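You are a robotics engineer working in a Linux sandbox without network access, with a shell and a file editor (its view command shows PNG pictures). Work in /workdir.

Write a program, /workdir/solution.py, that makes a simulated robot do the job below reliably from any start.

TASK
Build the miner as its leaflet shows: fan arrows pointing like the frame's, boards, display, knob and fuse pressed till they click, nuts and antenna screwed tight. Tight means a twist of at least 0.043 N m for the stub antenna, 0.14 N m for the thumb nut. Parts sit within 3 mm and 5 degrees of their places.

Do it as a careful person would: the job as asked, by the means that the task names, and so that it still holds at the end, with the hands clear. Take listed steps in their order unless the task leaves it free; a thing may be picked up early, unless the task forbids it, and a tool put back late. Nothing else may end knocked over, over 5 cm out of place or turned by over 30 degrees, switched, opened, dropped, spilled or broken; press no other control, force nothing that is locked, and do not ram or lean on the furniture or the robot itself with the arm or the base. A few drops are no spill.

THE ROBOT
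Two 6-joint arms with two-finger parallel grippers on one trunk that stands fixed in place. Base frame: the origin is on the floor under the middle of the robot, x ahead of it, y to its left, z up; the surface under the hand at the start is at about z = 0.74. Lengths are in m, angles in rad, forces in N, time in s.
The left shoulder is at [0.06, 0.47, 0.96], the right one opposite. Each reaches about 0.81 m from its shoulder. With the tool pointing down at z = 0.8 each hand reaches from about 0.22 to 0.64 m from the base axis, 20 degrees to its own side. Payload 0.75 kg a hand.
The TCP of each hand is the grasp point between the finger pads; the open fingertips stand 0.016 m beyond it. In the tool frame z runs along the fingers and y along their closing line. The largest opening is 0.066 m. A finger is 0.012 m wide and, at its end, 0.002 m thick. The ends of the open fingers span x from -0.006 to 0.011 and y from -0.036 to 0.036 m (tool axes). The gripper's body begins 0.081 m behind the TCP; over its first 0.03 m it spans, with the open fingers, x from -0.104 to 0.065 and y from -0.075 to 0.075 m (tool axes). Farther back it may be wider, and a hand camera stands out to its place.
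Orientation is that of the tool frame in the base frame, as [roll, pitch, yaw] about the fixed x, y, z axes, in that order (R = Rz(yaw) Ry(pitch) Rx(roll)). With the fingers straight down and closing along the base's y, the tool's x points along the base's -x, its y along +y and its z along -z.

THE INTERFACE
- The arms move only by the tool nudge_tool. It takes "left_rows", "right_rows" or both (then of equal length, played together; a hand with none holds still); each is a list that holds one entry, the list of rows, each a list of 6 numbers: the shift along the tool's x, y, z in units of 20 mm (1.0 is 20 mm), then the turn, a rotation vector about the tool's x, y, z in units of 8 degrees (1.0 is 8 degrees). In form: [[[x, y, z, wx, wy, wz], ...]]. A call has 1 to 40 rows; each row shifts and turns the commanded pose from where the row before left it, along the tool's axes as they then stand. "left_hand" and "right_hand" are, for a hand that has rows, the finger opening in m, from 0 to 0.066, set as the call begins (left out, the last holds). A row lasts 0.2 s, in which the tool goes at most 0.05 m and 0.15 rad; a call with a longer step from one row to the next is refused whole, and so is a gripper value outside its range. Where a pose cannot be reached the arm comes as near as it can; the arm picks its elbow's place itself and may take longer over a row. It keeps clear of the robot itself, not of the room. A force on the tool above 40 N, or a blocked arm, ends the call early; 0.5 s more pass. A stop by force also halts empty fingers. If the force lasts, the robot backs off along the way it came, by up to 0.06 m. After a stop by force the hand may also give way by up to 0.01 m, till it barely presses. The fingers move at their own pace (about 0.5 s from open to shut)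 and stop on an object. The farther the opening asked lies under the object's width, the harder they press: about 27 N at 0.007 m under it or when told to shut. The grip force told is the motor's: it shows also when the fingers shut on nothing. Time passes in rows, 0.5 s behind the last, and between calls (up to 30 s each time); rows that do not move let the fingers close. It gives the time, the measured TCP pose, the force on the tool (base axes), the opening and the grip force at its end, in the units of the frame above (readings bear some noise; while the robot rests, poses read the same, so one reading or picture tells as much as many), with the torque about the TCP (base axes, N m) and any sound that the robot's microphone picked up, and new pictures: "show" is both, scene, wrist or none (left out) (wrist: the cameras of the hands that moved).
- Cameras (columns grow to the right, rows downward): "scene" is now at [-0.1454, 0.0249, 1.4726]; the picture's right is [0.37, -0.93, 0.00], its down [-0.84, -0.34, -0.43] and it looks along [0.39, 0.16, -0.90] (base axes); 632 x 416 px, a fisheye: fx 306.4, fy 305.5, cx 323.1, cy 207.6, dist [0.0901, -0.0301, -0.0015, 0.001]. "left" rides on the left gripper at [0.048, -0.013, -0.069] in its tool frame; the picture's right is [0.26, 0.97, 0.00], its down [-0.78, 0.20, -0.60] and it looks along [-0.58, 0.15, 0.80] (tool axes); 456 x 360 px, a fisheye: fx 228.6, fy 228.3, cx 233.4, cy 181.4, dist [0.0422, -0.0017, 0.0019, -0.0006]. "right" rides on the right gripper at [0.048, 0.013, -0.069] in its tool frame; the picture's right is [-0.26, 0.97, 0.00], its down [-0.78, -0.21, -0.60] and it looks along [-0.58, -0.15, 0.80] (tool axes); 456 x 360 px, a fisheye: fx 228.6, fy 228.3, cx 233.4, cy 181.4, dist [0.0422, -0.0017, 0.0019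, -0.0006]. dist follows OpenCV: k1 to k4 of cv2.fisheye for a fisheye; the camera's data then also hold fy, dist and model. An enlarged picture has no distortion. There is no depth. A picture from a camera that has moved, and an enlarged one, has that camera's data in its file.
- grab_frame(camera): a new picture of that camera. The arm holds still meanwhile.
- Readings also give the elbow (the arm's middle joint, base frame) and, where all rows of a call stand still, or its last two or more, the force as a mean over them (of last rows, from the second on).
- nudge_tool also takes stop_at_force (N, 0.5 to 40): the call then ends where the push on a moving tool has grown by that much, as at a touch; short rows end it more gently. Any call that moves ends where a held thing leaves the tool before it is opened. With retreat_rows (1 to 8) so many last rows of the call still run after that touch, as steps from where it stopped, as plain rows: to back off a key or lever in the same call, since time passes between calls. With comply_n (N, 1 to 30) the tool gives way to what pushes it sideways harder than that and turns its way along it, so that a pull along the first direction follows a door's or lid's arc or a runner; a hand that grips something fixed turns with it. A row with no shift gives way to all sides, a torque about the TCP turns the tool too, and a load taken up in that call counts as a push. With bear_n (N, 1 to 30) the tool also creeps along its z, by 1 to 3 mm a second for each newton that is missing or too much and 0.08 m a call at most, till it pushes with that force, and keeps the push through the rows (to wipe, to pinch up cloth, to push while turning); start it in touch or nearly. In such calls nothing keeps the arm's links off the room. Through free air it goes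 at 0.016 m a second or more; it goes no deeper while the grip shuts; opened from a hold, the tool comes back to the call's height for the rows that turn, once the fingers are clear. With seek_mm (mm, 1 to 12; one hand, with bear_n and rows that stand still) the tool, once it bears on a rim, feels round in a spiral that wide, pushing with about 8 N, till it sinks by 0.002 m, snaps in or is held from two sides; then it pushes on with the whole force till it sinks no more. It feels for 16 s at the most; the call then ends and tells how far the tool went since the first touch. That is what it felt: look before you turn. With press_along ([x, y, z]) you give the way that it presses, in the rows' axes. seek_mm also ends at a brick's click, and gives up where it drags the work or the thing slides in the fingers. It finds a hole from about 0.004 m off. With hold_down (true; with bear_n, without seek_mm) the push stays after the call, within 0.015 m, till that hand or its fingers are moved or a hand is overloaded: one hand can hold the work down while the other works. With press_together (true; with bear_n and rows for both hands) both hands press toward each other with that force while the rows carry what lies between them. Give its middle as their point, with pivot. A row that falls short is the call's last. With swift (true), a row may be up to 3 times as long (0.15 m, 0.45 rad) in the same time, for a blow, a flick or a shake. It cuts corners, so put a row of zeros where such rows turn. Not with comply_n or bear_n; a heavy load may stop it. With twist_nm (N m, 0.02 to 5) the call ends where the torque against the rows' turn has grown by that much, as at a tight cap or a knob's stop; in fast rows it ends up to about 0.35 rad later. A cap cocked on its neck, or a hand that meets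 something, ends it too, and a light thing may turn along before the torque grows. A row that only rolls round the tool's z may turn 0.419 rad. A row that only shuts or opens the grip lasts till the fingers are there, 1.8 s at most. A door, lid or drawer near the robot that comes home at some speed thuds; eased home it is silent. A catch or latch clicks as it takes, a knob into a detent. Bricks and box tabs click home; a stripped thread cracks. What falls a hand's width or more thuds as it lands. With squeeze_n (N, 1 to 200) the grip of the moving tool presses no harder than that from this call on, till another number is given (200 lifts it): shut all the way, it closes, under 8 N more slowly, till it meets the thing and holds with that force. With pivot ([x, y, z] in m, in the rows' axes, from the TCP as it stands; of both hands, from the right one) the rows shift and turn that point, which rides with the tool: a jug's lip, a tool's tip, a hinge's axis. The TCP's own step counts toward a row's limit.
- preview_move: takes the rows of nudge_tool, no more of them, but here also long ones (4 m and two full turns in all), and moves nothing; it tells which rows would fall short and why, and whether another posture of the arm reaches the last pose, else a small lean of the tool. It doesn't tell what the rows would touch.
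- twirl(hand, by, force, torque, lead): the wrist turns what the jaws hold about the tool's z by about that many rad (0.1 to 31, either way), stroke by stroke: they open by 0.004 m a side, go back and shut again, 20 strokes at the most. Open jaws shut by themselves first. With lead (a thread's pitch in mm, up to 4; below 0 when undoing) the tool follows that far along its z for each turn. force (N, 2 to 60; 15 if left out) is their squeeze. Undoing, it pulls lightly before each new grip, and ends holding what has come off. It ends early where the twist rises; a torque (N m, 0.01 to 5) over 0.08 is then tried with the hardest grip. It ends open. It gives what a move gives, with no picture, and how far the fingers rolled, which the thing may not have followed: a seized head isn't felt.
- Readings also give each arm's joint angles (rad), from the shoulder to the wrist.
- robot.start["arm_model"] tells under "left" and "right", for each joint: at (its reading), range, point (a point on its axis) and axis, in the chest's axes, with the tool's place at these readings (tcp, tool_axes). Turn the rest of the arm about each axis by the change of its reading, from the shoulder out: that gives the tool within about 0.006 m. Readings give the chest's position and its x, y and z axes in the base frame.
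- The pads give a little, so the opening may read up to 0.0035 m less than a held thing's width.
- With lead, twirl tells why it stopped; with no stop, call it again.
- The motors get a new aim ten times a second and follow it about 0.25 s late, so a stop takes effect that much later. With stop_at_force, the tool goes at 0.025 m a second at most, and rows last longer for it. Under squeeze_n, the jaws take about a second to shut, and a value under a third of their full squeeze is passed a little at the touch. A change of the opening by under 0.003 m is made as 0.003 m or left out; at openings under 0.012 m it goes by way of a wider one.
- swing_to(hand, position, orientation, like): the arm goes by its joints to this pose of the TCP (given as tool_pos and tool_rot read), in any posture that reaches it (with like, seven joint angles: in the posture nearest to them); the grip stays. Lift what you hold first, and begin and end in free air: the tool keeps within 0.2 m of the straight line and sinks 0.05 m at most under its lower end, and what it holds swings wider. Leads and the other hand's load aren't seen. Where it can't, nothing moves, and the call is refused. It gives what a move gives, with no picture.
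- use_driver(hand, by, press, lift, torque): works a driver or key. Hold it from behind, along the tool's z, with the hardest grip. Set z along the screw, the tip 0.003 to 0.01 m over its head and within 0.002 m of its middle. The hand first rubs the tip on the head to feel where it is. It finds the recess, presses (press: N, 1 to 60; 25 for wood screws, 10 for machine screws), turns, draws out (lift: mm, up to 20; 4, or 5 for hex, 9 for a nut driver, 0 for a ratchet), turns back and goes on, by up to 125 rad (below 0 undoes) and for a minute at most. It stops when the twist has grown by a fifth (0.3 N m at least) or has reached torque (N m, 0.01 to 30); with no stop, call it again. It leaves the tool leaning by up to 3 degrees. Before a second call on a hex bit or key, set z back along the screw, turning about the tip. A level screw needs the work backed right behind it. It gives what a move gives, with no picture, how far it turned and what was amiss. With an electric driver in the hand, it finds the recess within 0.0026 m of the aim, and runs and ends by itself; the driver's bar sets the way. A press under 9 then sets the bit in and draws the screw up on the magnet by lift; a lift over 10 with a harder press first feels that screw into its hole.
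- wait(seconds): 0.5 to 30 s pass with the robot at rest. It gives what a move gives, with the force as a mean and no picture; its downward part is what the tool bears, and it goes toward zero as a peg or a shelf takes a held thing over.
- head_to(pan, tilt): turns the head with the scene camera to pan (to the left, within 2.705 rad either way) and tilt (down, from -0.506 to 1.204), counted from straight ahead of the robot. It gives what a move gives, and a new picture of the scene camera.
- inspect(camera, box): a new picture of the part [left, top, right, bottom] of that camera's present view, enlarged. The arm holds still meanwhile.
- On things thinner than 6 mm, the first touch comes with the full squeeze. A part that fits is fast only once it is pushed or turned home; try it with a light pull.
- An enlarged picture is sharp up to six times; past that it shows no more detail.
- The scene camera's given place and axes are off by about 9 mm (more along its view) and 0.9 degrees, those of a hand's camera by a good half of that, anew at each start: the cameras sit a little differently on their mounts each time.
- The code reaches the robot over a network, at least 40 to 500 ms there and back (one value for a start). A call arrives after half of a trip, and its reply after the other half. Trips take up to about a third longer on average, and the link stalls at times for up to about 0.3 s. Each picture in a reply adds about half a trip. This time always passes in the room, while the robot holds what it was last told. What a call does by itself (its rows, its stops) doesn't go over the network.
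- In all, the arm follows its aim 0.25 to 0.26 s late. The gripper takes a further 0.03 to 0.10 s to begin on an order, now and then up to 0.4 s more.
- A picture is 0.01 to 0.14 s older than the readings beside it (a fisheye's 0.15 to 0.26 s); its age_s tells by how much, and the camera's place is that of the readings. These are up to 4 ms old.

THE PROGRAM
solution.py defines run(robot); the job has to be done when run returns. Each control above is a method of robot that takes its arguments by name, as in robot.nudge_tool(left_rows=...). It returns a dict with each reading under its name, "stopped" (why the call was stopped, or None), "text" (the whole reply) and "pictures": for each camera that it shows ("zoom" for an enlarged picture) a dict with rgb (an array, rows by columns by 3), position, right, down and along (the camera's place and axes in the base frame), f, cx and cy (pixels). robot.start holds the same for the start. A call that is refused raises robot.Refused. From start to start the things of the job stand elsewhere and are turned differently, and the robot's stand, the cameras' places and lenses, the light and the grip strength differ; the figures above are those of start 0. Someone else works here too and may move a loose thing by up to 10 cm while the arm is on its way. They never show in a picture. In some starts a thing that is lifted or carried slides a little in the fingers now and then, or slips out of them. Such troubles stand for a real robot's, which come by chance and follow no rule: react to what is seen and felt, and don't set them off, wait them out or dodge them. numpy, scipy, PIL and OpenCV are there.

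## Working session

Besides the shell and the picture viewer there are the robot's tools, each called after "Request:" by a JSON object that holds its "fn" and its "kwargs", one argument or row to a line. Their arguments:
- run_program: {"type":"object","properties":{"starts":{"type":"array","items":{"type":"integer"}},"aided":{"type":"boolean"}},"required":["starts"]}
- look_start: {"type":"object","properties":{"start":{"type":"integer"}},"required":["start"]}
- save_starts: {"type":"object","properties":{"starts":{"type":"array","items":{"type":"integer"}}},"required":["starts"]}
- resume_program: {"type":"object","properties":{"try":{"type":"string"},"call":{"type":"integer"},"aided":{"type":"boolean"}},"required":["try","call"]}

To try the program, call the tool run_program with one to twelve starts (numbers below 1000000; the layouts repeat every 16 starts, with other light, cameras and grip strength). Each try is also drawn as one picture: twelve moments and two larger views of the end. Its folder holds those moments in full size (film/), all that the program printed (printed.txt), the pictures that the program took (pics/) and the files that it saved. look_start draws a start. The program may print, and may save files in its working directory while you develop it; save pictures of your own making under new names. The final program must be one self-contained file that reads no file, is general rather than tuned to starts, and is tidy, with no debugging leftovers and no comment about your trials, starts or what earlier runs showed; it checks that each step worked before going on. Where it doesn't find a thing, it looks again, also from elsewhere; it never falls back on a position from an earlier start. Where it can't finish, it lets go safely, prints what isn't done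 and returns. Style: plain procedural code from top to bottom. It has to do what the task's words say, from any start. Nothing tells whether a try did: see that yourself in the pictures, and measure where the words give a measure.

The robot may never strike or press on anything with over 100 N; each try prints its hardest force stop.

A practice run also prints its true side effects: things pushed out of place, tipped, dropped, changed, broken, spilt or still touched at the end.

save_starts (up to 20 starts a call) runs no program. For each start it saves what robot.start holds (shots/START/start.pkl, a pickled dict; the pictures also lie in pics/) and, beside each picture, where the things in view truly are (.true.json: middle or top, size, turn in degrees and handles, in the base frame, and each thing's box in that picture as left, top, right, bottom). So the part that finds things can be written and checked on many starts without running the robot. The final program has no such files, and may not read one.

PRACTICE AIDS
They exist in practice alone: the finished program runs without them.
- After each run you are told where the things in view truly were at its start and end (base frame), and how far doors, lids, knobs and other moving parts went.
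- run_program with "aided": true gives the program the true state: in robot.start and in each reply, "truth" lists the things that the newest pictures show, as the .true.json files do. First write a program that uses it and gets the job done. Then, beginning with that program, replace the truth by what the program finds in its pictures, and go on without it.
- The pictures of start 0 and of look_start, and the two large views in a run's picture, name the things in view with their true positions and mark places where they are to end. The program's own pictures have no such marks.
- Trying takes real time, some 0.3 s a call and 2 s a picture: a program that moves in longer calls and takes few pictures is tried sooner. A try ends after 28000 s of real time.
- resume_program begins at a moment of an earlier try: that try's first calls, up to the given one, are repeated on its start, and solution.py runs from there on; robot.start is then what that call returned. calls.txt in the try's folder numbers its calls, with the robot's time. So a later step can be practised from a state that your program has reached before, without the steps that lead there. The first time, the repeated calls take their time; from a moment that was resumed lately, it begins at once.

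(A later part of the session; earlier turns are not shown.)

```bash
cd /workdir && sed -n 1,400p src/75_handle.py
```

```text
# ---------------------------------------------------------------- picking up and setting down

def look_at(job, arm, thing):
    """Where a loose thing is, by the camera of the hand that is over it."""
    k = thing.kind
    height, level = (1.5, 0.7) if thing.rack or on_table(k, thing.T) is not thing.T else (3.5, 6)
    shot, T = shoot(job, arm.eye, apply(thing.T, thing.model.outline), 9), thing.T
    for slack in (12, 4) if shot else ():
        item = sought(thing.model, T, spread((slack / 2, slack / 2, height), (level, level, slack / 2)), slack)
        locate(job, arm, [shot], [item], known_things(job, [thing]))
        T = item.T
        if slack < 5 and item.score > 0.33 + 0.1 * min(norm(item.step[:3]) / MM, 1):
            turned = T @ at(R=rz(np.pi))
            return turned if k.name == "fan" and fits_better(shot, k.model, T, turned, hands(job)) else T
    forget(job, thing)
    shot = shoot(job, arm.eye, thing.T[:3, 3], 120)
    if shot:
        add_missing(job, sort_colours(shot))
    raise Trouble("the %s is not where it was" % k.name)


def widest_opening(job, arm, T, width, most=20):
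    """How wide the fingers are best opened about a thing at the tool pose T."""
    scene = obstacles(job)
    openings = [min(o, 66) for o in np.linspace(width + most, least_opening(width), 5)]
    rooms = [distances(carried(T, hand_dots(arm.side, round(o))[0]), scene).min() for o in openings]
    return next(o for o, room in zip(openings, rooms) if room > min(4 * MM, max(rooms) - 0.3 * MM))


def way_out(T):
    """The direction nearest to straight up in which the fingers slide off a thing."""
    return unit(UP - T[2, 1] * T[:3, 1])


def descend(job, arm, T, way, opening):
    """Brings the open fingers round a thing to the tool pose T, after lining them up `way` millimetres before it."""
    tips = FINGERTIPS[:3, 3] + np.array([[-10, 0, 0], [10, 0, 0]]) * MM
    line(job, arm, shifted(T, (way + 10 * unit(way)) * MM), opening=opening)
    arm.bias = np.zeros(6)
    arrive(job, arm, shifted(T, way * MM), tips, 1.2)
    free = arm.force[2]
    for k in range(3):
        glide(job, arm, posture(arm, moved(T, arm.bias)))
        aside, over = lack(arm, T, tips)
        log('    descend', k, round(over, 1), round(aside, 1), round(arm.force[2] - free))  #D
        if arm.force[2] > free + 10 and over < 2:
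            return ease_off(job, arm, arm.q)
        if k == 2 or (aside < 1.6 and -1.2 < over < 0.9):
            return
        arm.bias = np.clip(arm.bias + 0.8 * gap(tool(arm), T), -MOST_BIAS, MOST_BIAS)
        nudge(job, arm, way)


def sidle(job, arm, T):
    """Brings the widest opening round a flat thing that only just fits: one finger pushes it along as the other comes down."""
    def stage_at(aside, roll):
        return raised(T @ FINGERTIPS @ at(y=33 + aside, R=rx(roll * DEG)) @ at(y=-33) @ inv(FINGERTIPS), -0.6)

    descend(job, arm, stage_at(4, 6), 12 * UP, 66)
    for aside, roll in ((-3, 6), (-5, 3), (-7, 0)):
        line(job, arm, moved(stage_at(aside, roll), arm.bias), pace=1)


def shut_on(job, arm, k, g, T, way):
    """Shuts the fingers on a part that they should hold by grasp number g at the tool pose T, or backs away empty."""
    actual, opening = gap(pose(), inv(T) @ tool(arm)), arm.opening
    set_fingers(job, arm, 0)
    log('  gripped', k.name, round(arm.opening, 1), 'of', k.widths[g], arm.squeeze, mmdeg(actual))  #D
    if not max(k.widths[g] - 4.5, 0.35) < arm.opening < k.widths[g] + 1.5:
        let_go(job, arm, opening, way)
        raise Trouble("the fingers missed the %s" % k.name)
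    arm.width, arm.grasp, arm.tries = k.widths[g], g, 0
    arm.grip = inv(k.grasps[g] @ moved(pose(), actual * (1, 0, 1, 0, 1, 0)))


def take_hold(job, plan):
    """Brings a hand to a loose thing and shuts the fingers on it."""
    arm, thing, k = plan.arm, plan.thing, plan.thing.kind
    grasp, width, height, before = k.grasps[plan.grasp], k.widths[plan.grasp], clearance(thing), thing.T
    T = thing.T @ plan.start @ grasp
    over = posture(arm, shifted(T, height * MM * way_out(T)))
    make_way(job, arm, [over, posture(arm, T)])
    travel(job, arm, over, calm=True, opening=widest_opening(job, arm, true_tool(arm, over), width, 45))
    seen = look_at(job, arm, thing)
    shift = gap(before, seen)
    if thing.rack:
        move_group([thing.rack] + racked(job, thing.rack), shifted(thing.rack.T, shift[:3]))
    thing.T = on_table(k, seen)
    if len(k.turns) > 2:
        seen = pose(seen[:3, 3], exp_rot(np.cross(before[:3, 2], thing.T[:3, 2])) @ before[:3, :3])
    elif thing.rack:
        seen = pose(seen[:3, 3], rz(heading(seen)))
    elif not k.fine[plan.grasp]:
        seen = pose(seen[:3, 3], thing.T[:3, :3])
    T = seen @ plan.start @ grasp
    if norm(shift[3:]) > 45 * DEG or np.isinf(strain(arm, T)):
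        raise Trouble("the %s lies otherwise than it seemed to" % k.name)
    skew = norm(np.cross(grasp[:3, 1], (plan.start @ grasp)[:3, 1])) * (len(k.turns) <= 2)
    if width > 63:
        sidle(job, arm, T)
    else:
        descend(job, arm, T, (height - 15) * way_out(T), widest_opening(job, arm, shifted(T, (thing.T - seen)[:3, 3]), width + 24 * skew))
    shut_on(job, arm, k, plan.grasp, T, height * way_out(T))


def comes_along(job, arm, holder):
    """Lifts the hand a little and looks whether the holder rises with it. If so, it is set down again."""
    start, scores = true_tool(arm, arm.goal), []
    line(job, arm, raised(start, 20), pace=6, calm=True)
    shots = [shoot(job, eye, apply(holder.T, holder.model.outline), 30) for eye in (job.head, arm.eye)]
    for height in (0, 20):
        item = sought(holder.model, raised(holder.T, height), spread((4, 4, 1.5), (2, 2, 4)), 14)
        locate(job, arm, [s for s in shots if s], [item])
        scores.append(item.score * (abs(item.step[2]) < 6 * MM))
    log('  holder stays/rises', scores)  #D
    if scores[1] > scores[0]:
        line(job, arm, raised(start, -1), pace=3)
    return scores[1] > scores[0]


def pick(job, plan):
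    arm, thing, holder = plan.arm, plan.thing, holder_of(job, plan.thing)
    arm.failed[thing.name, plan.grasp] += 1
    take_hold(job, plan)
    if holder and comes_along(job, arm, holder):
        let_go(job, arm, arm.width + 16, clearance(thing))
        raise Trouble("the %s is stuck in its holder" % thing.name)
    arm.failed[thing.name, plan.grasp] -= 1
    arm.held, thing.state, thing.rack = thing, "held", None
    lift_clear(job, arm, 38)


def lift_clear(job, arm, least):
    """Raises a hand straight up, by `least` millimetres or as much more as it takes to be free."""
    heights = np.arange(least, 125, 12)
    postures = posture(arm, raised(true_tool(arm, arm.goal), heights))
    room = np.where(leeway(arm, postures) > -0.05, np.minimum(arm_room(job, arm, postures), 9 * MM), -np.inf)
    if heights[room.argmax()]:
        line(job, arm, raised(true_tool(arm, arm.goal), heights[room.argmax()]), pace=6)


def draw_rack(job, plan, shift):
    """Slides a rack over the table by one of the parts that stand in it."""
    arm, rack = plan.arm, plan.thing.rack
    take_hold(job, plan)
    start = tool(arm)
    line(job, arm, shifted(true_tool(arm, arm.goal), shift), pace=2.5)
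    move_group([rack] + racked(job, rack), shifted(rack.T, (tool(arm) - start)[:3, 3]))
    let_go(job, arm, least_opening(arm.width), clearance(plan.thing))


def let_go(job, arm, opening, way):
    """Opens the fingers and takes them away: by the shift `way`, or by so many millimetres upward."""
    arm.held = None
    set_fingers(job, arm, opening, rows=3)
    line(job, arm, shifted(tool(arm), MM * (way if np.ndim(way) else way * way_out(tool(arm)))), pace=6)


def in_hand(arm, looseness=1):
    doubt = spread((2 * looseness, 1, 2 * looseness), (1, 3 * looseness, 1), tool(arm)[:3, :3])
    return sought(arm.held.model, tool(arm) @ arm.grip, doubt, 6 * looseness)


def set_down(job, plan):
    arm, thing, spot = plan.arm, plan.thing, plan.spot
    over = posture(arm, raised(spot, 28) @ inv(arm.grip))
    make_way(job, arm, [over, posture(arm, spot @ inv(arm.grip))])
    travel(job, arm, over, pace=1.0, calm=True)
    part = in_hand(arm)
    shots = [shoot(job, eye, apply(part.T, thing.model.outline)) for eye in (arm.eye, job.head)]
    locate(job, arm, [s for s in shots if s], [part])
    if part.score > 0.4:
        arm.grip = inv(tool(arm)) @ part.T
    T = spot @ inv(arm.grip)
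    sunk = max(0, (true_tool(arm, arm.goal) - tool(arm))[2, 3] / MM)
    line(job, arm, raised(T, 6 + sunk), raised(T, sunk - 4), pace=4)
    line(job, arm, raised(T, -3), pace=2)
    thing.T, thing.state = pose((*(tool(arm) @ arm.grip)[:2, 3], spot[2, 3]), spot[:3, :3]), "loose"
    let_go(job, arm, widest_opening(job, arm, T, arm.width, 14), clearance(thing))


def hand_over(job, plan):
    """Passes a part from the hand that holds it to the other one, in mid air."""
    giver, taker, thing, k = plan.arm, other(job, plan.arm), plan.thing, plan.thing.kind
    hold, height = plan.turned @ k.grasps[plan.next_grasp], clearance(thing)
    opening, offer = least_opening(k.widths[plan.next_grasp] + 5), posture(giver, plan.meeting @ inv(giver.grip))
    make_way(job, giver, [offer])
    travel(job, giver, offer, pace=1.0, calm=True)
    if not passes(job, taker, posture(taker, plan.meeting @ hold @ at(z=-height - 30)), calm=True, opening=opening + 20):
        raise Trouble("there is no free way for the %s arm" % taker.name)
    stage(job, 'meet')  #D
    for looseness, back in ((3, height), (1, None)):
        part = in_hand(giver, looseness)
        part.cov += spread(1.5, 0.5)
        shots = [shoot(job, eye, apply(part.T, k.model.outline), 14) for eye in (giver.eye, job.head, taker.eye)]
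        locate(job, taker, [s for s in shots if s], [part])
        if part.score < 0.35:
            raise Trouble("the %s is not seen in the hand" % k.name)
        giver.grip, T = inv(tool(giver)) @ part.T, part.T @ hold
        if back:
            line(job, taker, T @ at(z=-back), calm=True)
    descend(job, taker, T, (15 - height) * T[:3, 2], opening)
    shut_on(job, taker, k, plan.next_grasp, T, -height * T[:3, 2])
    taker.held = thing
    let_go(job, giver, least_opening(giver.width + 5), -40 * tool(giver)[:3, 2])
    passes(job, giver, PARKED)


def shove(job, plan):
    """Pushes a thing over the table. It has to be found again afterwards."""
    arm, over = plan.arm, posture(plan.arm, raised(plan.behind, 40))
    make_way(job, arm, [over, posture(arm, shifted(plan.behind, plan.shift))])
    travel(job, arm, over, opening=0)
    descend(job, arm, plan.behind, 15 * UP, 0)
    forget(job, plan.thing)
    line(job, arm, moved(shifted(plan.behind, plan.shift), arm.bias), pace=3)
    line(job, arm, shifted(plan.behind, 0.9 * plan.shift + 40 * MM * UP), pace=6)


# ---------------------------------------------------------------- fitting a part

def measure(job, work, part, slack):
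    """Looks at a part and at its seat with all three cameras. Gives the part's pose on the seat."""
    k, base = work.thing.kind, work.base
    mouth = raised(work.local @ work.seat, min(k.depth, max(0, (part.T - work.local @ work.seat)[2, 3] / MM)))
    points = np.vstack([apply(part.T, k.model.outline), apply(mouth, k.model.outline[::2])])
    shots = [shoot(job, eye, points, 26) for eye in (other(job, work.arm).eye, job.head, work.arm.eye)]
    others = [t for t in miner(job) if t is not work.thing]
    whole = model([s for t in others if t is base or t.kind.base == base.name for s in placed(t.model, inv(base.T) @ t.T)])
    around = [(t.model, t.T) for t in others if t is not base and t.kind.base != base.name]
    target = sought(whole, base.T, spread((slack / 3, slack / 3, 1), (0.3, 0.3, slack / 6)), slack)
    for _ in range(2):
        locate(job, work.arm, [s for s in shots if s], [part, target], around)
        if max(norm(item.step[:3]) / MM + norm(item.step[3:]) / DEG for item in (part, target)) < 2.5:
            break
        part.slack = target.slack = 3
    job.doubt = 4 if target.score > 0.36 else 10
    if target.score <= 0.36:
        raise Trouble("the %s is not where it was" % base.name)
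    move_group(miner(job), target.T @ inv(base.on_frame))
    work.local = target.T
    return inv(work.local @ work.seat) @ part.T


def measure_held(job, work):
    """Finds how the part sits in the hand, where it may have slid, and gives its pose on the seat."""
    arm, k = work.arm, work.thing.kind
    for looseness in (1, 3):
        part = in_hand(arm, looseness)
        placed_at = measure(job, work, part, job.doubt)
        if part.score > 0.5:
            break
    if part.score < 0.33:
        raise Trouble("the %s is not seen in the hand" % k.name)
    log('  grip change', mmdeg(gap(pose(), inv(tool(arm) @ arm.grip) @ part.T)), 'on seat', mmdeg(gap(pose(), placed_at)))  #D
    if len(k.turns) > 2:
        upright = (tool(arm) @ arm.grip)[:3, :3]
        turned = log_rot(upright.T @ part.T[:3, :3])
        part.T = pose(part.T[:3, 3], upright @ exp_rot(turned * (1, 1, 0) * (norm(turned[:2]) > (6 if k.twist else 3) * DEG)))
    arm.grip = inv(tool(arm)) @ part.T
    return placed_at


def over_seat(work, mm):
    """The tool pose that holds the part so high over its seat."""
    return raised(work.local @ work.seat, mm) @ inv(work.arm.grip)


def pin_errors(k, placed_at):
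    """How far the worst pin is beside its place, and how high the highest is over it, in millimetres."""
    error = (apply(placed_at, k.pins) - k.pins) / MM
    return norm(error[:, :2]).max(), error[:, 2].max()


def has_entered(k, placed_at):
    aside, height = pin_errors(k, placed_at)
    log('  poked', aside, height - k.depth)  #D
    return aside < min(1.8, 0.2 + 0.8 * (k.depth - height)) and height < k.depth - 0.8


def dip_in(job, work, offset):
    """Lines the held part up over its seat and dips it in gently. Tells whether it is seen to have entered."""
    arm, k = work.arm, work.thing.kind
    gripping = k.push and k.depth < 20
    dip = 1.5 if gripping else 4.5 if k.depth > 20 else 3
    T = shifted(over_seat(work, k.depth + 2.5), offset)
    arrive(job, arm, T, apply(arm.grip, k.pins), 0.5)
    nudge(job, arm, ((T - tool(arm))[2, 3] / MM - 2.5 - dip) * UP)
    if gripping:
        bear(job, arm, arm.q, -9 * UP, rest=2)
    log('  poke', offset / MM, pin_errors(k, inv(work.local @ work.seat) @ tool(arm) @ arm.grip), arm.force)  #D
    return has_entered(k, measure_held(job, work))


def goes_home(job, work):
    """Takes a part that has entered down to its seat, unless it is screwed there. Tells whether it got there."""
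    k = work.thing.kind
    if k.twist:
        return True
    rest = lower(job, work, k.drop)
    return rest < 9 and press(job, work) if k.push else rest < 2.4


def insert(job, work):
    """Puts the held part in, feeling round for the place if it does not go in where it is seen to belong.

    If it enters but keeps stopping short, it is left there to be taken in another grasp."""
    arm, thing, k = work.arm, work.thing, work.thing.kind
    arm.bias, balks = np.zeros(6), 0
    for attempt, radius in enumerate((0, 0, 0, 0, 0.8, 0.8, 0.8, 1.2, 1.2, 1.5, 1.5)):
        entered = dip_in(job, work, radius * MM * rz(2.4 * attempt)[0])
        if entered and goes_home(job, work):
            return
        balks += entered
        if entered and balks > 1 and has_entered(k, measure_held(job, work)):
            thing.T, thing.state, thing.rack = work.base.T @ inv(work.local) @ tool(arm) @ arm.grip, "loose", miner(job)[0]
            let_go(job, arm, least_opening(arm.width), max(clearance(thing), 40))
            break
        line(job, arm, raised(true_tool(arm, arm.goal), (over_seat(work, k.depth + 7) - tool(arm))[2, 3] / MM), pace=5, calm=entered)
        if entered:
            measure_held(job, work)
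    arm.failed[k.name, arm.grasp] += 3
    raise Trouble("the %s does not go in" % k.name)


def lower(job, work, height):
    """Slides the held part down in its guides. Gives how much it lacks of being `height` over its seat."""
    arm = work.arm
    while True:
        left = (tool(arm) - over_seat(work, height))[2, 3] / MM
        step = min(left, 22)
        if left < 0.6:
            return left
        glide(job, arm, posture(arm, moved(over_seat(work, height + left - step - 0.5), arm.bias)))
        rest = (tool(arm) - over_seat(work, height))[2, 3] / MM
        log('  lower', round(left, 1), '->', round(rest, 1), mmdeg(gap(over_seat(work, height), tool(arm))), arm.force)  #D
        if step == left or rest > left - step + 5:
            return rest


def press(job, work):
    """Pushes down, harder and harder, till it clicks. Tells whether it has."""
    arm, start = work.arm, tool(work.arm)

    def sunk():
        return posture(arm, raised(start, (tool(arm) - start)[2, 3] / MM))

    for force in np.arange(10, work.thing.kind.push + 1, 6):
        bear(job, arm, sunk(), -force * UP, rest=2)
        log('  press', force, mmdeg(gap(start, tool(arm))), arm.force, job.clicks > work.clicks)  #D
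        if not arm.sure or job.clicks > work.clicks:
            break
    ease_off(job, arm, sunk())
    return job.clicks > work.clicks


def rolled(arm, q, angle):
    """The posture q with the wrist at `angle`, counted in the direction that tightens a thread."""
    return np.r_[q[:5], -arm.side * angle]


def hold_down(job, arm, work, busy):
    """Sets a hand's shut fingers on the deck, away from the seat, so that the miner cannot slide or turn.

    Tells whether there was room for that."""
    spots = [(x, y, 2) for x in (-76, -50, 0, 50, 76) for y in (-36, -12, 12)] + [(x, 30, 27.9) for x in (-26, 26)]
    spots = apply(work.local, np.array(spots) * MM)
    n, yaw, lean = (a.ravel() for a in np.meshgrid(range(len(spots)), np.arange(0, 360, 20) * DEG, np.arange(-45, 46, 15) * DEG))
    T = pose(spots[n] + 5 * MM * np.abs(np.sin(lean))[:, None] * UP, pointing_down(yaw, lean)) @ inv(FINGERTIPS)
    cost = np.maximum(strain(arm, T), strain(arm, raised(T, 30))) + (0.15 / norm(spots[n] - (work.local @ work.seat)[:3, 3])) ** 2
    away = norm((T @ at(z=-120))[:, :2, 3] - (work.local @ work.seat)[:2, 3])
    order = [i for i in np.argsort(cost) if np.isfinite(cost[i]) and away[i] > 0.15]
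    for first in range(0, len(order), 40):
        batch = T[order[first:first + 40]]
        room = arm_room(job, arm, posture(arm, raised(batch, 10)), 0, busy)
        for press_at in batch[room > 7 * MM][:2]:
            log('  hold down', (inv(work.local) @ press_at @ FINGERTIPS)[:3, 3] / MM, press_at[:3, 2], room.max() / MM, first)  #D
            set_fingers(job, arm, 0, rows=2)
            over = posture(arm, raised(press_at, 30))
            if passes(job, arm, over) or (passes(job, arm, PARKED) and passes(job, arm, over)):
                glide(job, arm, posture(arm, raised(press_at, 6)))
                glide(job, arm, posture(arm, raised(press_at, -2)))
                bear(job, arm, arm.q, -12 * UP)
                return True
    log('  NO HELPER')  #D
    passes(job, arm, PARKED)
    return False


def on_thread(work, place):
    """The pose of the part that is being screwed down, on the upright axis through `place`."""
    k = work.thing.kind
    return raised(pose((*place[:2, 3], (work.local @ work.seat)[2, 3])), max(k.run - work.thread.turned, 0) * k.pitch / (2 * np.pi))


def round_thread(work, place, angle):
    """The tool pose that holds that part with the wrist at `angle`."""
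    yaw = heading(true_tool(work.arm, rolled(work.arm, work.arm.q, angle)))
    return on_thread(work, place) @ at(R=rz(yaw)) @ work.thing.kind.grasps[0]
```

```bash
cd /workdir && cat src/40_vision.py src/62_locate.py && grep -n "^BOARD\b\|^BOARD =" -A12 src/30_models.py && grep -n "RACK" -A4 src/30_models.py | head -30
```

```text
# ---------------------------------------------------------------- fitting models to pictures

CHANNELS = np.array([[0.5, 0.6, 0.4], [2.0, -2.0, 0.0], [0.8, 0.8, -1.6]], np.float32)


def tones(rgb):
    """Brightness and two colour differences, on a scale that also resolves dark things."""
    return np.sqrt(np.asarray(rgb, np.float32) / 255 + 0.004) @ CHANNELS.T


def camera_pose(picture):
    u, _, v = np.linalg.svd(np.array([picture["right"], picture["down"], picture["along"]]).T)
    return pose(picture["position"], u @ v)


def make_shot(picture, T):
    """An enlarged picture with the pose T of its camera."""
    return Record(rgb=picture["rgb"], tones=tones(cv2.GaussianBlur(picture["rgb"].astype(np.float32), (0, 0), 0.7)),
                  f=picture["f"], centre=np.array([picture["cx"], picture["cy"]]), T=T,
                  size=np.array(picture["rgb"].shape[1::-1]), smaller={})


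def reduced(shot, k):
    if k == 1:
        return shot
    w, h = shot.size // k
    small = cv2.resize(shot.tones[:h * k, :w * k], (int(w), int(h)), interpolation=cv2.INTER_AREA)
    return Record(tones=cv2.GaussianBlur(small, (0, 0), 0.6), f=shot.f / k, centre=(shot.centre + 0.5) / k - 0.5,
                  T=shot.T, size=np.array([w, h]))


def pixels(shot, points):
    c = apply(inv(shot.T), points)
    return shot.centre + shot.f * c[..., :2] / np.maximum(c[..., 2:], 0.005)


def rays(shot, uv):
    """Directions through pixels, scaled to one unit of depth."""
    uv = np.atleast_2d(uv)
    return np.c_[(uv - shot.centre) / shot.f, np.ones(len(uv))] @ shot.T[:3, :3].T


def on_level(shot, uv, z):
    d = rays(shot, uv)
    return shot.T[:3, 3] + d * ((z - shot.T[2, 3]) / np.minimum(d[:, 2], -1e-3))[:, None]


def cast(scene, shot, uv):
    """Depth, expected colour and owner of what the (model, pose) pairs of a scene show at these pixels."""
    depth, owner = np.full(len(uv), np.inf), np.full(len(uv), -1)
    colour = np.tile(np.array(MAT, float), (len(uv), 1))
    world, panes = rays(shot, uv), []
    u, v = uv.T.copy()
    for k, (m, T) in enumerate(scene):
        corners = pixels(shot, apply(T, m.corners))
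        low, high = np.minimum.reduceat(corners, m.first), np.maximum.reduceat(corners, m.first)
        near = np.flatnonzero((uv >= low.min(0)).all(1) & (uv <= high.max(0)).all(1))
        if not len(near):
            continue
        inside = ((u[near] >= low[:, :1]) & (u[near] <= high[:, :1]) & (v[near] >= low[:, 1:]) & (v[near] <= high[:, 1:]))
        eye, local = apply(inv(T), shot.T[:3, 3]), world[near] @ T[:3, :3]
        for j in np.flatnonzero(inside.any(1)):
            s, i = m.solids[j], near[inside[j]]
            slope = s.normals @ local[inside[j]].T
            t = (s.offsets - s.normals @ eye)[:, None] / np.where(np.abs(slope) < 1e-9, 1e-9, slope)
            entry = np.where(slope < 0, t, -np.inf)
            t_in = entry.max(0)
            hit = (t_in < np.where(slope >= 0, t, np.inf).min(0)) & (t_in > 0) & (t_in < depth[i])
            if s.clear:
                panes.append((i[hit], t_in[hit], s.colour))
            elif hit.any():
                upward = s.normals[entry[:, hit].argmax(0)] @ T[2, :3]
                i = i[hit]
                depth[i], owner[i] = t_in[hit], k
                colour[i] = s.colour * (0.5 + 0.5 * np.maximum(upward, 0) ** 3)[:, None]
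    for i, t, tint in panes:
        i = i[t < depth[i]]
        colour[i] = 0.8 * colour[i] + 0.2 * tint
    return depth, colour, owner


def edge_samples(m, T, shot, others=(), count=700, veils=()):
    """Points on the edges that the picture should show, with their normals and expected change of tone."""
    eye = apply(inv(T), shot.T[:3, 3]) - m.starts
    front_a, front_b = (m.face_a * eye).sum(1) > 0, (m.face_b * eye).sum(1) > 0
    grazing = m.painted.any(1) & (np.abs((m.painted * unit(eye)).sum(1)) < 0.3)
    edges = np.flatnonzero(((front_a != front_b) | (front_a & m.sharp)) & ~grazing)
    a, b = pixels(shot, apply(T, m.starts[edges])), pixels(shot, apply(T, m.ends[edges]))
    length = np.minimum(norm(b - a), 3 * shot.size[0])
    length *= (np.maximum(a, b) > 0).all(1) & (np.minimum(a, b) < shot.size).all(1)
    marks = np.arange(0.5, length.sum(), max(2.0, length.sum() / (3 * count)))
    j = np.searchsorted(np.cumsum(length), marks)
    t = 1 - (np.cumsum(length)[j] - marks) / length[j]
    points = m.starts[edges[j]] + t[:, None] * (m.ends - m.starts)[edges[j]]
    uv, normal = pixels(shot, apply(T, points)), unit((b - a)[j])[:, ::-1] * (1, -1)
    z = apply(inv(shot.T) @ T, points)[:, 2]
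    keep = np.flatnonzero((uv > 3).all(1) & (uv < shot.size - 4).all(1) & (z > 0.02))
    uv, normal, z = uv[keep], normal[keep], z[keep]
    depth, colour, owner = cast([(m, T), *others, *veils], shot, np.vstack([uv, uv - 1.2 * normal, uv + 1.2 * normal]))
    before, after = tones(colour).reshape(3, -1, 3)[1:]
    change = after - before
    seen = (depth[:len(uv)] > z - 0.25 * MM - z / shot.f) & (norm(change) > 0.03)
    owner = owner.reshape(3, -1)
    seen &= (owner <= len(others)).all(0)
    seen = np.flatnonzero(seen)
    seen = seen[np.unique(np.linspace(0, len(seen) - 1, min(count, len(seen))).astype(int))]
    trust, normal = np.minimum(norm(change[seen]) / 0.2, 1.0), normal[seen]
    rarity = (((normal @ normal.T) ** 16) @ trust / (trust.sum() + 1e-9) + 0.02) ** -0.6
    return Record(points=points[keep[seen]], uv=uv[seen], normal=normal, change=unit(change[seen]),
                  trust=trust * rarity * trust.sum() / (trust @ rarity + 1e-9), edge=edges[j[keep[seen]]], t=t[keep[seen]])


def edge_candidates(e, shot, reach):
    """Where the picture has an edge across each sample: (sample, offset in pixels, strength)."""
    steps = np.arange(-reach - 2, reach + 3)
    profile = 0
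    for aside in (-1.2, 0, 1.2):
        p = (e.uv + aside * e.normal[:, ::-1] * (1, -1))[:, None] + steps[:, None] * e.normal[:, None]
        profile = profile + cv2.remap(shot.tones, p.astype(np.float32), None, cv2.INTER_LINEAR,
                                      borderMode=cv2.BORDER_REPLICATE) / 3
    slope = (profile[:, 2:] - profile[:, :-2]) / 2
    along = (slope * e.change[:, None]).sum(2)
    size = np.sqrt((slope ** 2 * (1, 0.5, 0.5)).sum(2))
    left, mid, right = size[:, :-2], size[:, 1:-1], size[:, 2:]
    i, s = np.nonzero((mid > left) & (mid >= right) & (mid > 0.006))
    offset = s - reach + 0.5 * (left - right)[i, s] / (left - 2 * mid + right)[i, s]
    agree = along[i, s + 1] / norm(slope[i, s + 1])
    return i, offset, mid[i, s] ** 2 / (mid[i, s] ** 2 + 0.018 ** 2) * np.clip(0.45 + 0.65 * agree, 0.08, 1)


def edge_slopes(e, T, shot):
    """How far each sample moves along its normal, in pixels, for a step of the pose."""
    world = apply(T, e.points)
    c = apply(inv(shot.T), world)
    g = np.c_[e.normal, -(e.normal * c[:, :2]).sum(1) / c[:, 2]] * (shot.f / c[:, 2:]) @ shot.T[:3, :3].T
    return np.c_[g, np.cross(world - T[:3, 3], g)]


def snap(m, T, shot, prior, cov, reach, others=(), veils=(), count=600):
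    """One round of pulling the model's edges onto the picture's within `reach` pixels."""
    e = edge_samples(m, T, shot, others, count, veils)
    total, trust = len(e.uv), e.trust
    if total < 12:
        return Record(T=T, score=0.0, info=np.zeros((6, 6)), count=total)
    J, (i, offset, strength) = edge_slopes(e, T, shot), edge_candidates(e, shot, reach)
    firm, drift, step = np.linalg.inv(cov), gap(prior, T), np.zeros(6)
    share = trust * min(1.0, 150 / total)
    for width in np.r_[np.geomspace(reach / 2.2, 0.7, 9), 0.7, 0.7]:
        match = strength * np.exp(-0.5 * ((offset - (J @ step)[i]) / width) ** 2)
        weight = match * strength / (np.bincount(i, match * strength, total)[i] + 0.15)
        info = J.T @ (J * (share * np.bincount(i, weight, total))[:, None]) / (2 * width) ** 2
        pull = J.T @ (share * np.bincount(i, weight * offset, total)) / (2 * width) ** 2
        step = np.linalg.solve(info + firm, pull - firm @ drift)
    best = np.zeros(total)
    np.maximum.at(best, i, strength * np.exp(-0.5 * (offset - (J @ step)[i]) ** 2))
    return Record(T=moved(T, step), score=best @ trust / trust.sum(), info=info, count=total)


def slide(m, T, shot, reach, others=(), veils=(), keep=1):
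    """The best poses found by shifting the model's outline across the picture by up to `reach` pixels."""
    e = edge_samples(m, T, shot, others, 260, veils)
    if len(e.uv) < 12:
        return []
    low, high = np.round(e.uv).min(0), np.round(e.uv).max(0)
    grid = np.mgrid[low[1] - reach - 1:high[1] + reach + 2, low[0] - reach - 1:high[0] + reach + 2].astype(np.float32)
    patch = cv2.remap(shot.tones, grid[1], grid[0], cv2.INTER_NEAREST, borderMode=cv2.BORDER_REPLICATE)
    slopes = np.concatenate([cv2.Sobel(patch, cv2.CV_32F, a, 1 - a) / 8 for a in (1, 0)], axis=2)
    windows = np.lib.stride_tricks.sliding_window_view(slopes, (2 * reach + 1,) * 2, (0, 1))
    u, v = (np.round(e.uv) - low + 1).astype(int).T
    wanted = (e.normal[:, :, None] * e.change[:, None]).reshape(-1, 6).astype(np.float32)
    along = np.maximum(np.einsum("ncij,nc->nij", windows[v, u], wanted), 0)
    score = np.tensordot(e.trust, along / (along + 0.03), 1) / e.trust.sum()
    peaks = np.argwhere(score >= cv2.dilate(score, np.ones((5, 5))))
    peaks = peaks[np.argsort(-score[tuple(peaks.T)])[:keep]]
    depth = apply(inv(shot.T) @ T, e.points)[:, 2].mean()
    return [(score[i, j], shifted(T, shot.T[:3, :2] @ (j - reach, i - reach) * depth / shot.f)) for i, j in peaks]


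def grain(shot, point):
    """The size of a pixel at a point, in millimetres."""
    return max(apply(inv(shot.T), point)[2], 0.04) / shot.f / MM


def coarse(shot, point, mm):
    """The picture, reduced till a pixel at the point is about `mm` wide."""
    k = int(np.clip(round(mm / grain(shot, point)), 1, 10))
    if k not in shot.smaller:
        shot.smaller[k] = reduced(shot, k)
    return shot.smaller[k]


def fit(m, prior, cov, shot, slack, others=(), veils=()):
    """The pose of a model that is expected near `prior`, at most about `slack` millimetres off."""
    middle, size = apply(prior, m.middle), norm(m.high - m.low) / MM
    found, pixel = Record(T=prior), min(slack / 5, size / 50)
    if slack > 5 * max(pixel, grain(shot, middle)) or slack > 3:
        small = coarse(shot, middle, min(slack / 12, size / 40))
        pixel = grain(small, middle)
        starts = [T for _, T in slide(m, prior, small, int(slack / pixel) + 2, others, veils, 2)] or [prior]
        found = max((snap(m, T, small, prior, cov, 6, others, veils, 300) for T in starts), key=lambda f: f.score)
    finest = max(grain(shot, middle), 0.16)
    for pixel in np.geomspace(max(pixel, finest), finest, int(np.log2(max(pixel / finest, 1)) + 1.5)):
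        found = snap(m, found.T, coarse(shot, middle, pixel), prior, cov, 5, others, veils, 400)
    return snap(m, found.T, coarse(shot, middle, finest), prior, cov, 3, others, veils)


# ---------------------------------------------------------------- measuring from several sides

def sought(m, T, cov, slack):
    return Record(model=m, prior=T, T=T, cov=cov, slack=slack, score=0.0)


def camera_doubt(arm, shot, point):
    """How far a camera may disagree with the arm about things near a point."""
    if shot.eye is not arm.eye:
        return spread(1.5, 0.4)
    A = lever(point - shot.T[:3, 3])
    return A @ spread(0.3, 0.15) @ A.T


def evidence(item, shot, cov, others, veils):
    """What one shot says about the step from an item's expected pose: (weight matrix, weighted step, the fit)."""
    found = fit(item.model, item.T, cov, shot, item.slack, others, veils)
    ray = found.T[:3, 3] - shot.T[:3, 3]
    coarseness = MM / norm(item.model.high - item.model.low)
    depth = np.r_[0.2 * coarseness * ray, 0, 0, 0]
    soften = np.linalg.inv(np.eye(6) + found.info @ (spread(0.12, 0.6 * coarseness / DEG) + np.outer(depth, depth)))
    belief = np.clip((found.score - 0.2) / 0.3, 0.01, 1) ** 2 * min(found.count * coarseness / 1.5, 1)
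    return belief * soften @ found.info, belief * soften @ (found.info + np.linalg.inv(cov)) @ gap(item.T, found.T), found


def locate(job, arm, shots, items, around=()):
    """Corrects the poses of the items, as this arm reckons places, by what the shots show.

    Each camera may be a little off, but by the same for all that it shows; a shot that contradicts the rest fades out."""
    n, point, terms = len(items), items[0].T[:3, 3], []
    doubts = [camera_doubt(arm, shot, point) for shot in shots]
    firm = block_diag(*[np.linalg.inv(cov) for cov in [item.cov for item in items] + doubts])
    for k, shot in enumerate(shots):
        for j, item in enumerate(items):
            H, A = np.zeros((6, len(firm))), lever(item.T[:3, 3] - point)
            H[:, 6 * j:6 * j + 6], H[:, 6 * (n + k):6 * (n + k) + 6] = np.eye(6), A
            others = [(o.model, o.T) for o in items if o is not item] + list(around)
            cov = item.cov + A @ doubts[k] @ A.T
            info, pull, found = evidence(item, shot, cov, others, hands(job))
            surprise = gap(item.prior, found.T) @ np.linalg.solve(np.eye(6) + info @ cov, info) @ gap(item.prior, found.T)
            terms.append(Record(H=H, info=info, pull=pull, step=gap(item.T, found.T), weight=1 / (1 + surprise / 6),
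                                found=found, item=item))
    back = np.concatenate([gap(item.T, item.prior) for item in items] + [np.zeros(6 * len(shots))])
    for softness in (100, 30, 15, 12, 12, 12):
        x = np.linalg.solve(firm + sum(t.weight * t.H.T @ t.info @ t.H for t in terms),
                            firm @ back + sum(t.weight * t.H.T @ t.pull for t in terms))
        for t in terms:
            t.weight = 1 / (1 + (t.H @ x - t.step) @ t.info @ (t.H @ x - t.step) / softness)
    for j, item in enumerate(items):
        item.step = x[6 * j:6 * j + 6]
        item.T = moved(item.T, item.step)
        item.score = max([t.found.score for t in terms if t.item is item and t.found.count >= 40 and t.weight > 0.3] + [0.0])
    log_locate(job, shots, items, terms, around)  #D


83:BOARD = board_model()
84-BAR = model([prism(COPPER, rounded(30, 6, 1.5), 0, 8)] + [spot(DARK, x, 0, 8, 2.4) for x in (-22, 0, 22)])
85-BOARD_HOLES = ((-28, 16), (6, 16), (-28, -16), (28, -16))
86-
87-
88-def fuse_socket(colour, x, y, z0, z1):
89-    return socket(colour, x, y, z0, z1, (11.6, 4.6), (8.1, 1.1), 0.6)
90-
91-
92-def display_socket(colour, post_colour, x, y, z0, z1, posts):
93-    return (socket(colour, x, y, z0, z1, (8.2, 3), (6.5, 1.25), 0.85)
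94-            + [lathe(post_colour, x + u, y + v, [(z0, 2), (z1, 2)]) for u, v in posts])
95-
131:PANEL_RACK = rack_model(68, 58, 24, [(-42, 33.4, 1.6), (-14, 33.4, 1.6), (14, 60.9, 1.8), (42, 60.9, 1.8)])
132:BOARD_RACK = rack_model(59.4, 52, 28, [(y, 52.3, 1.2) for y in (-36, 0, 36)])
133-HOLDER = model([box(ORANGE, -30, 30, -50, 50, 0, 3)] + fuse_socket(ORANGE, 0, 30, 3, 12)
134-               + display_socket(ORANGE, ORANGE, 0, -34, 3, 11.3, ((-12, 13), (12, 13))))
135-
136-
```

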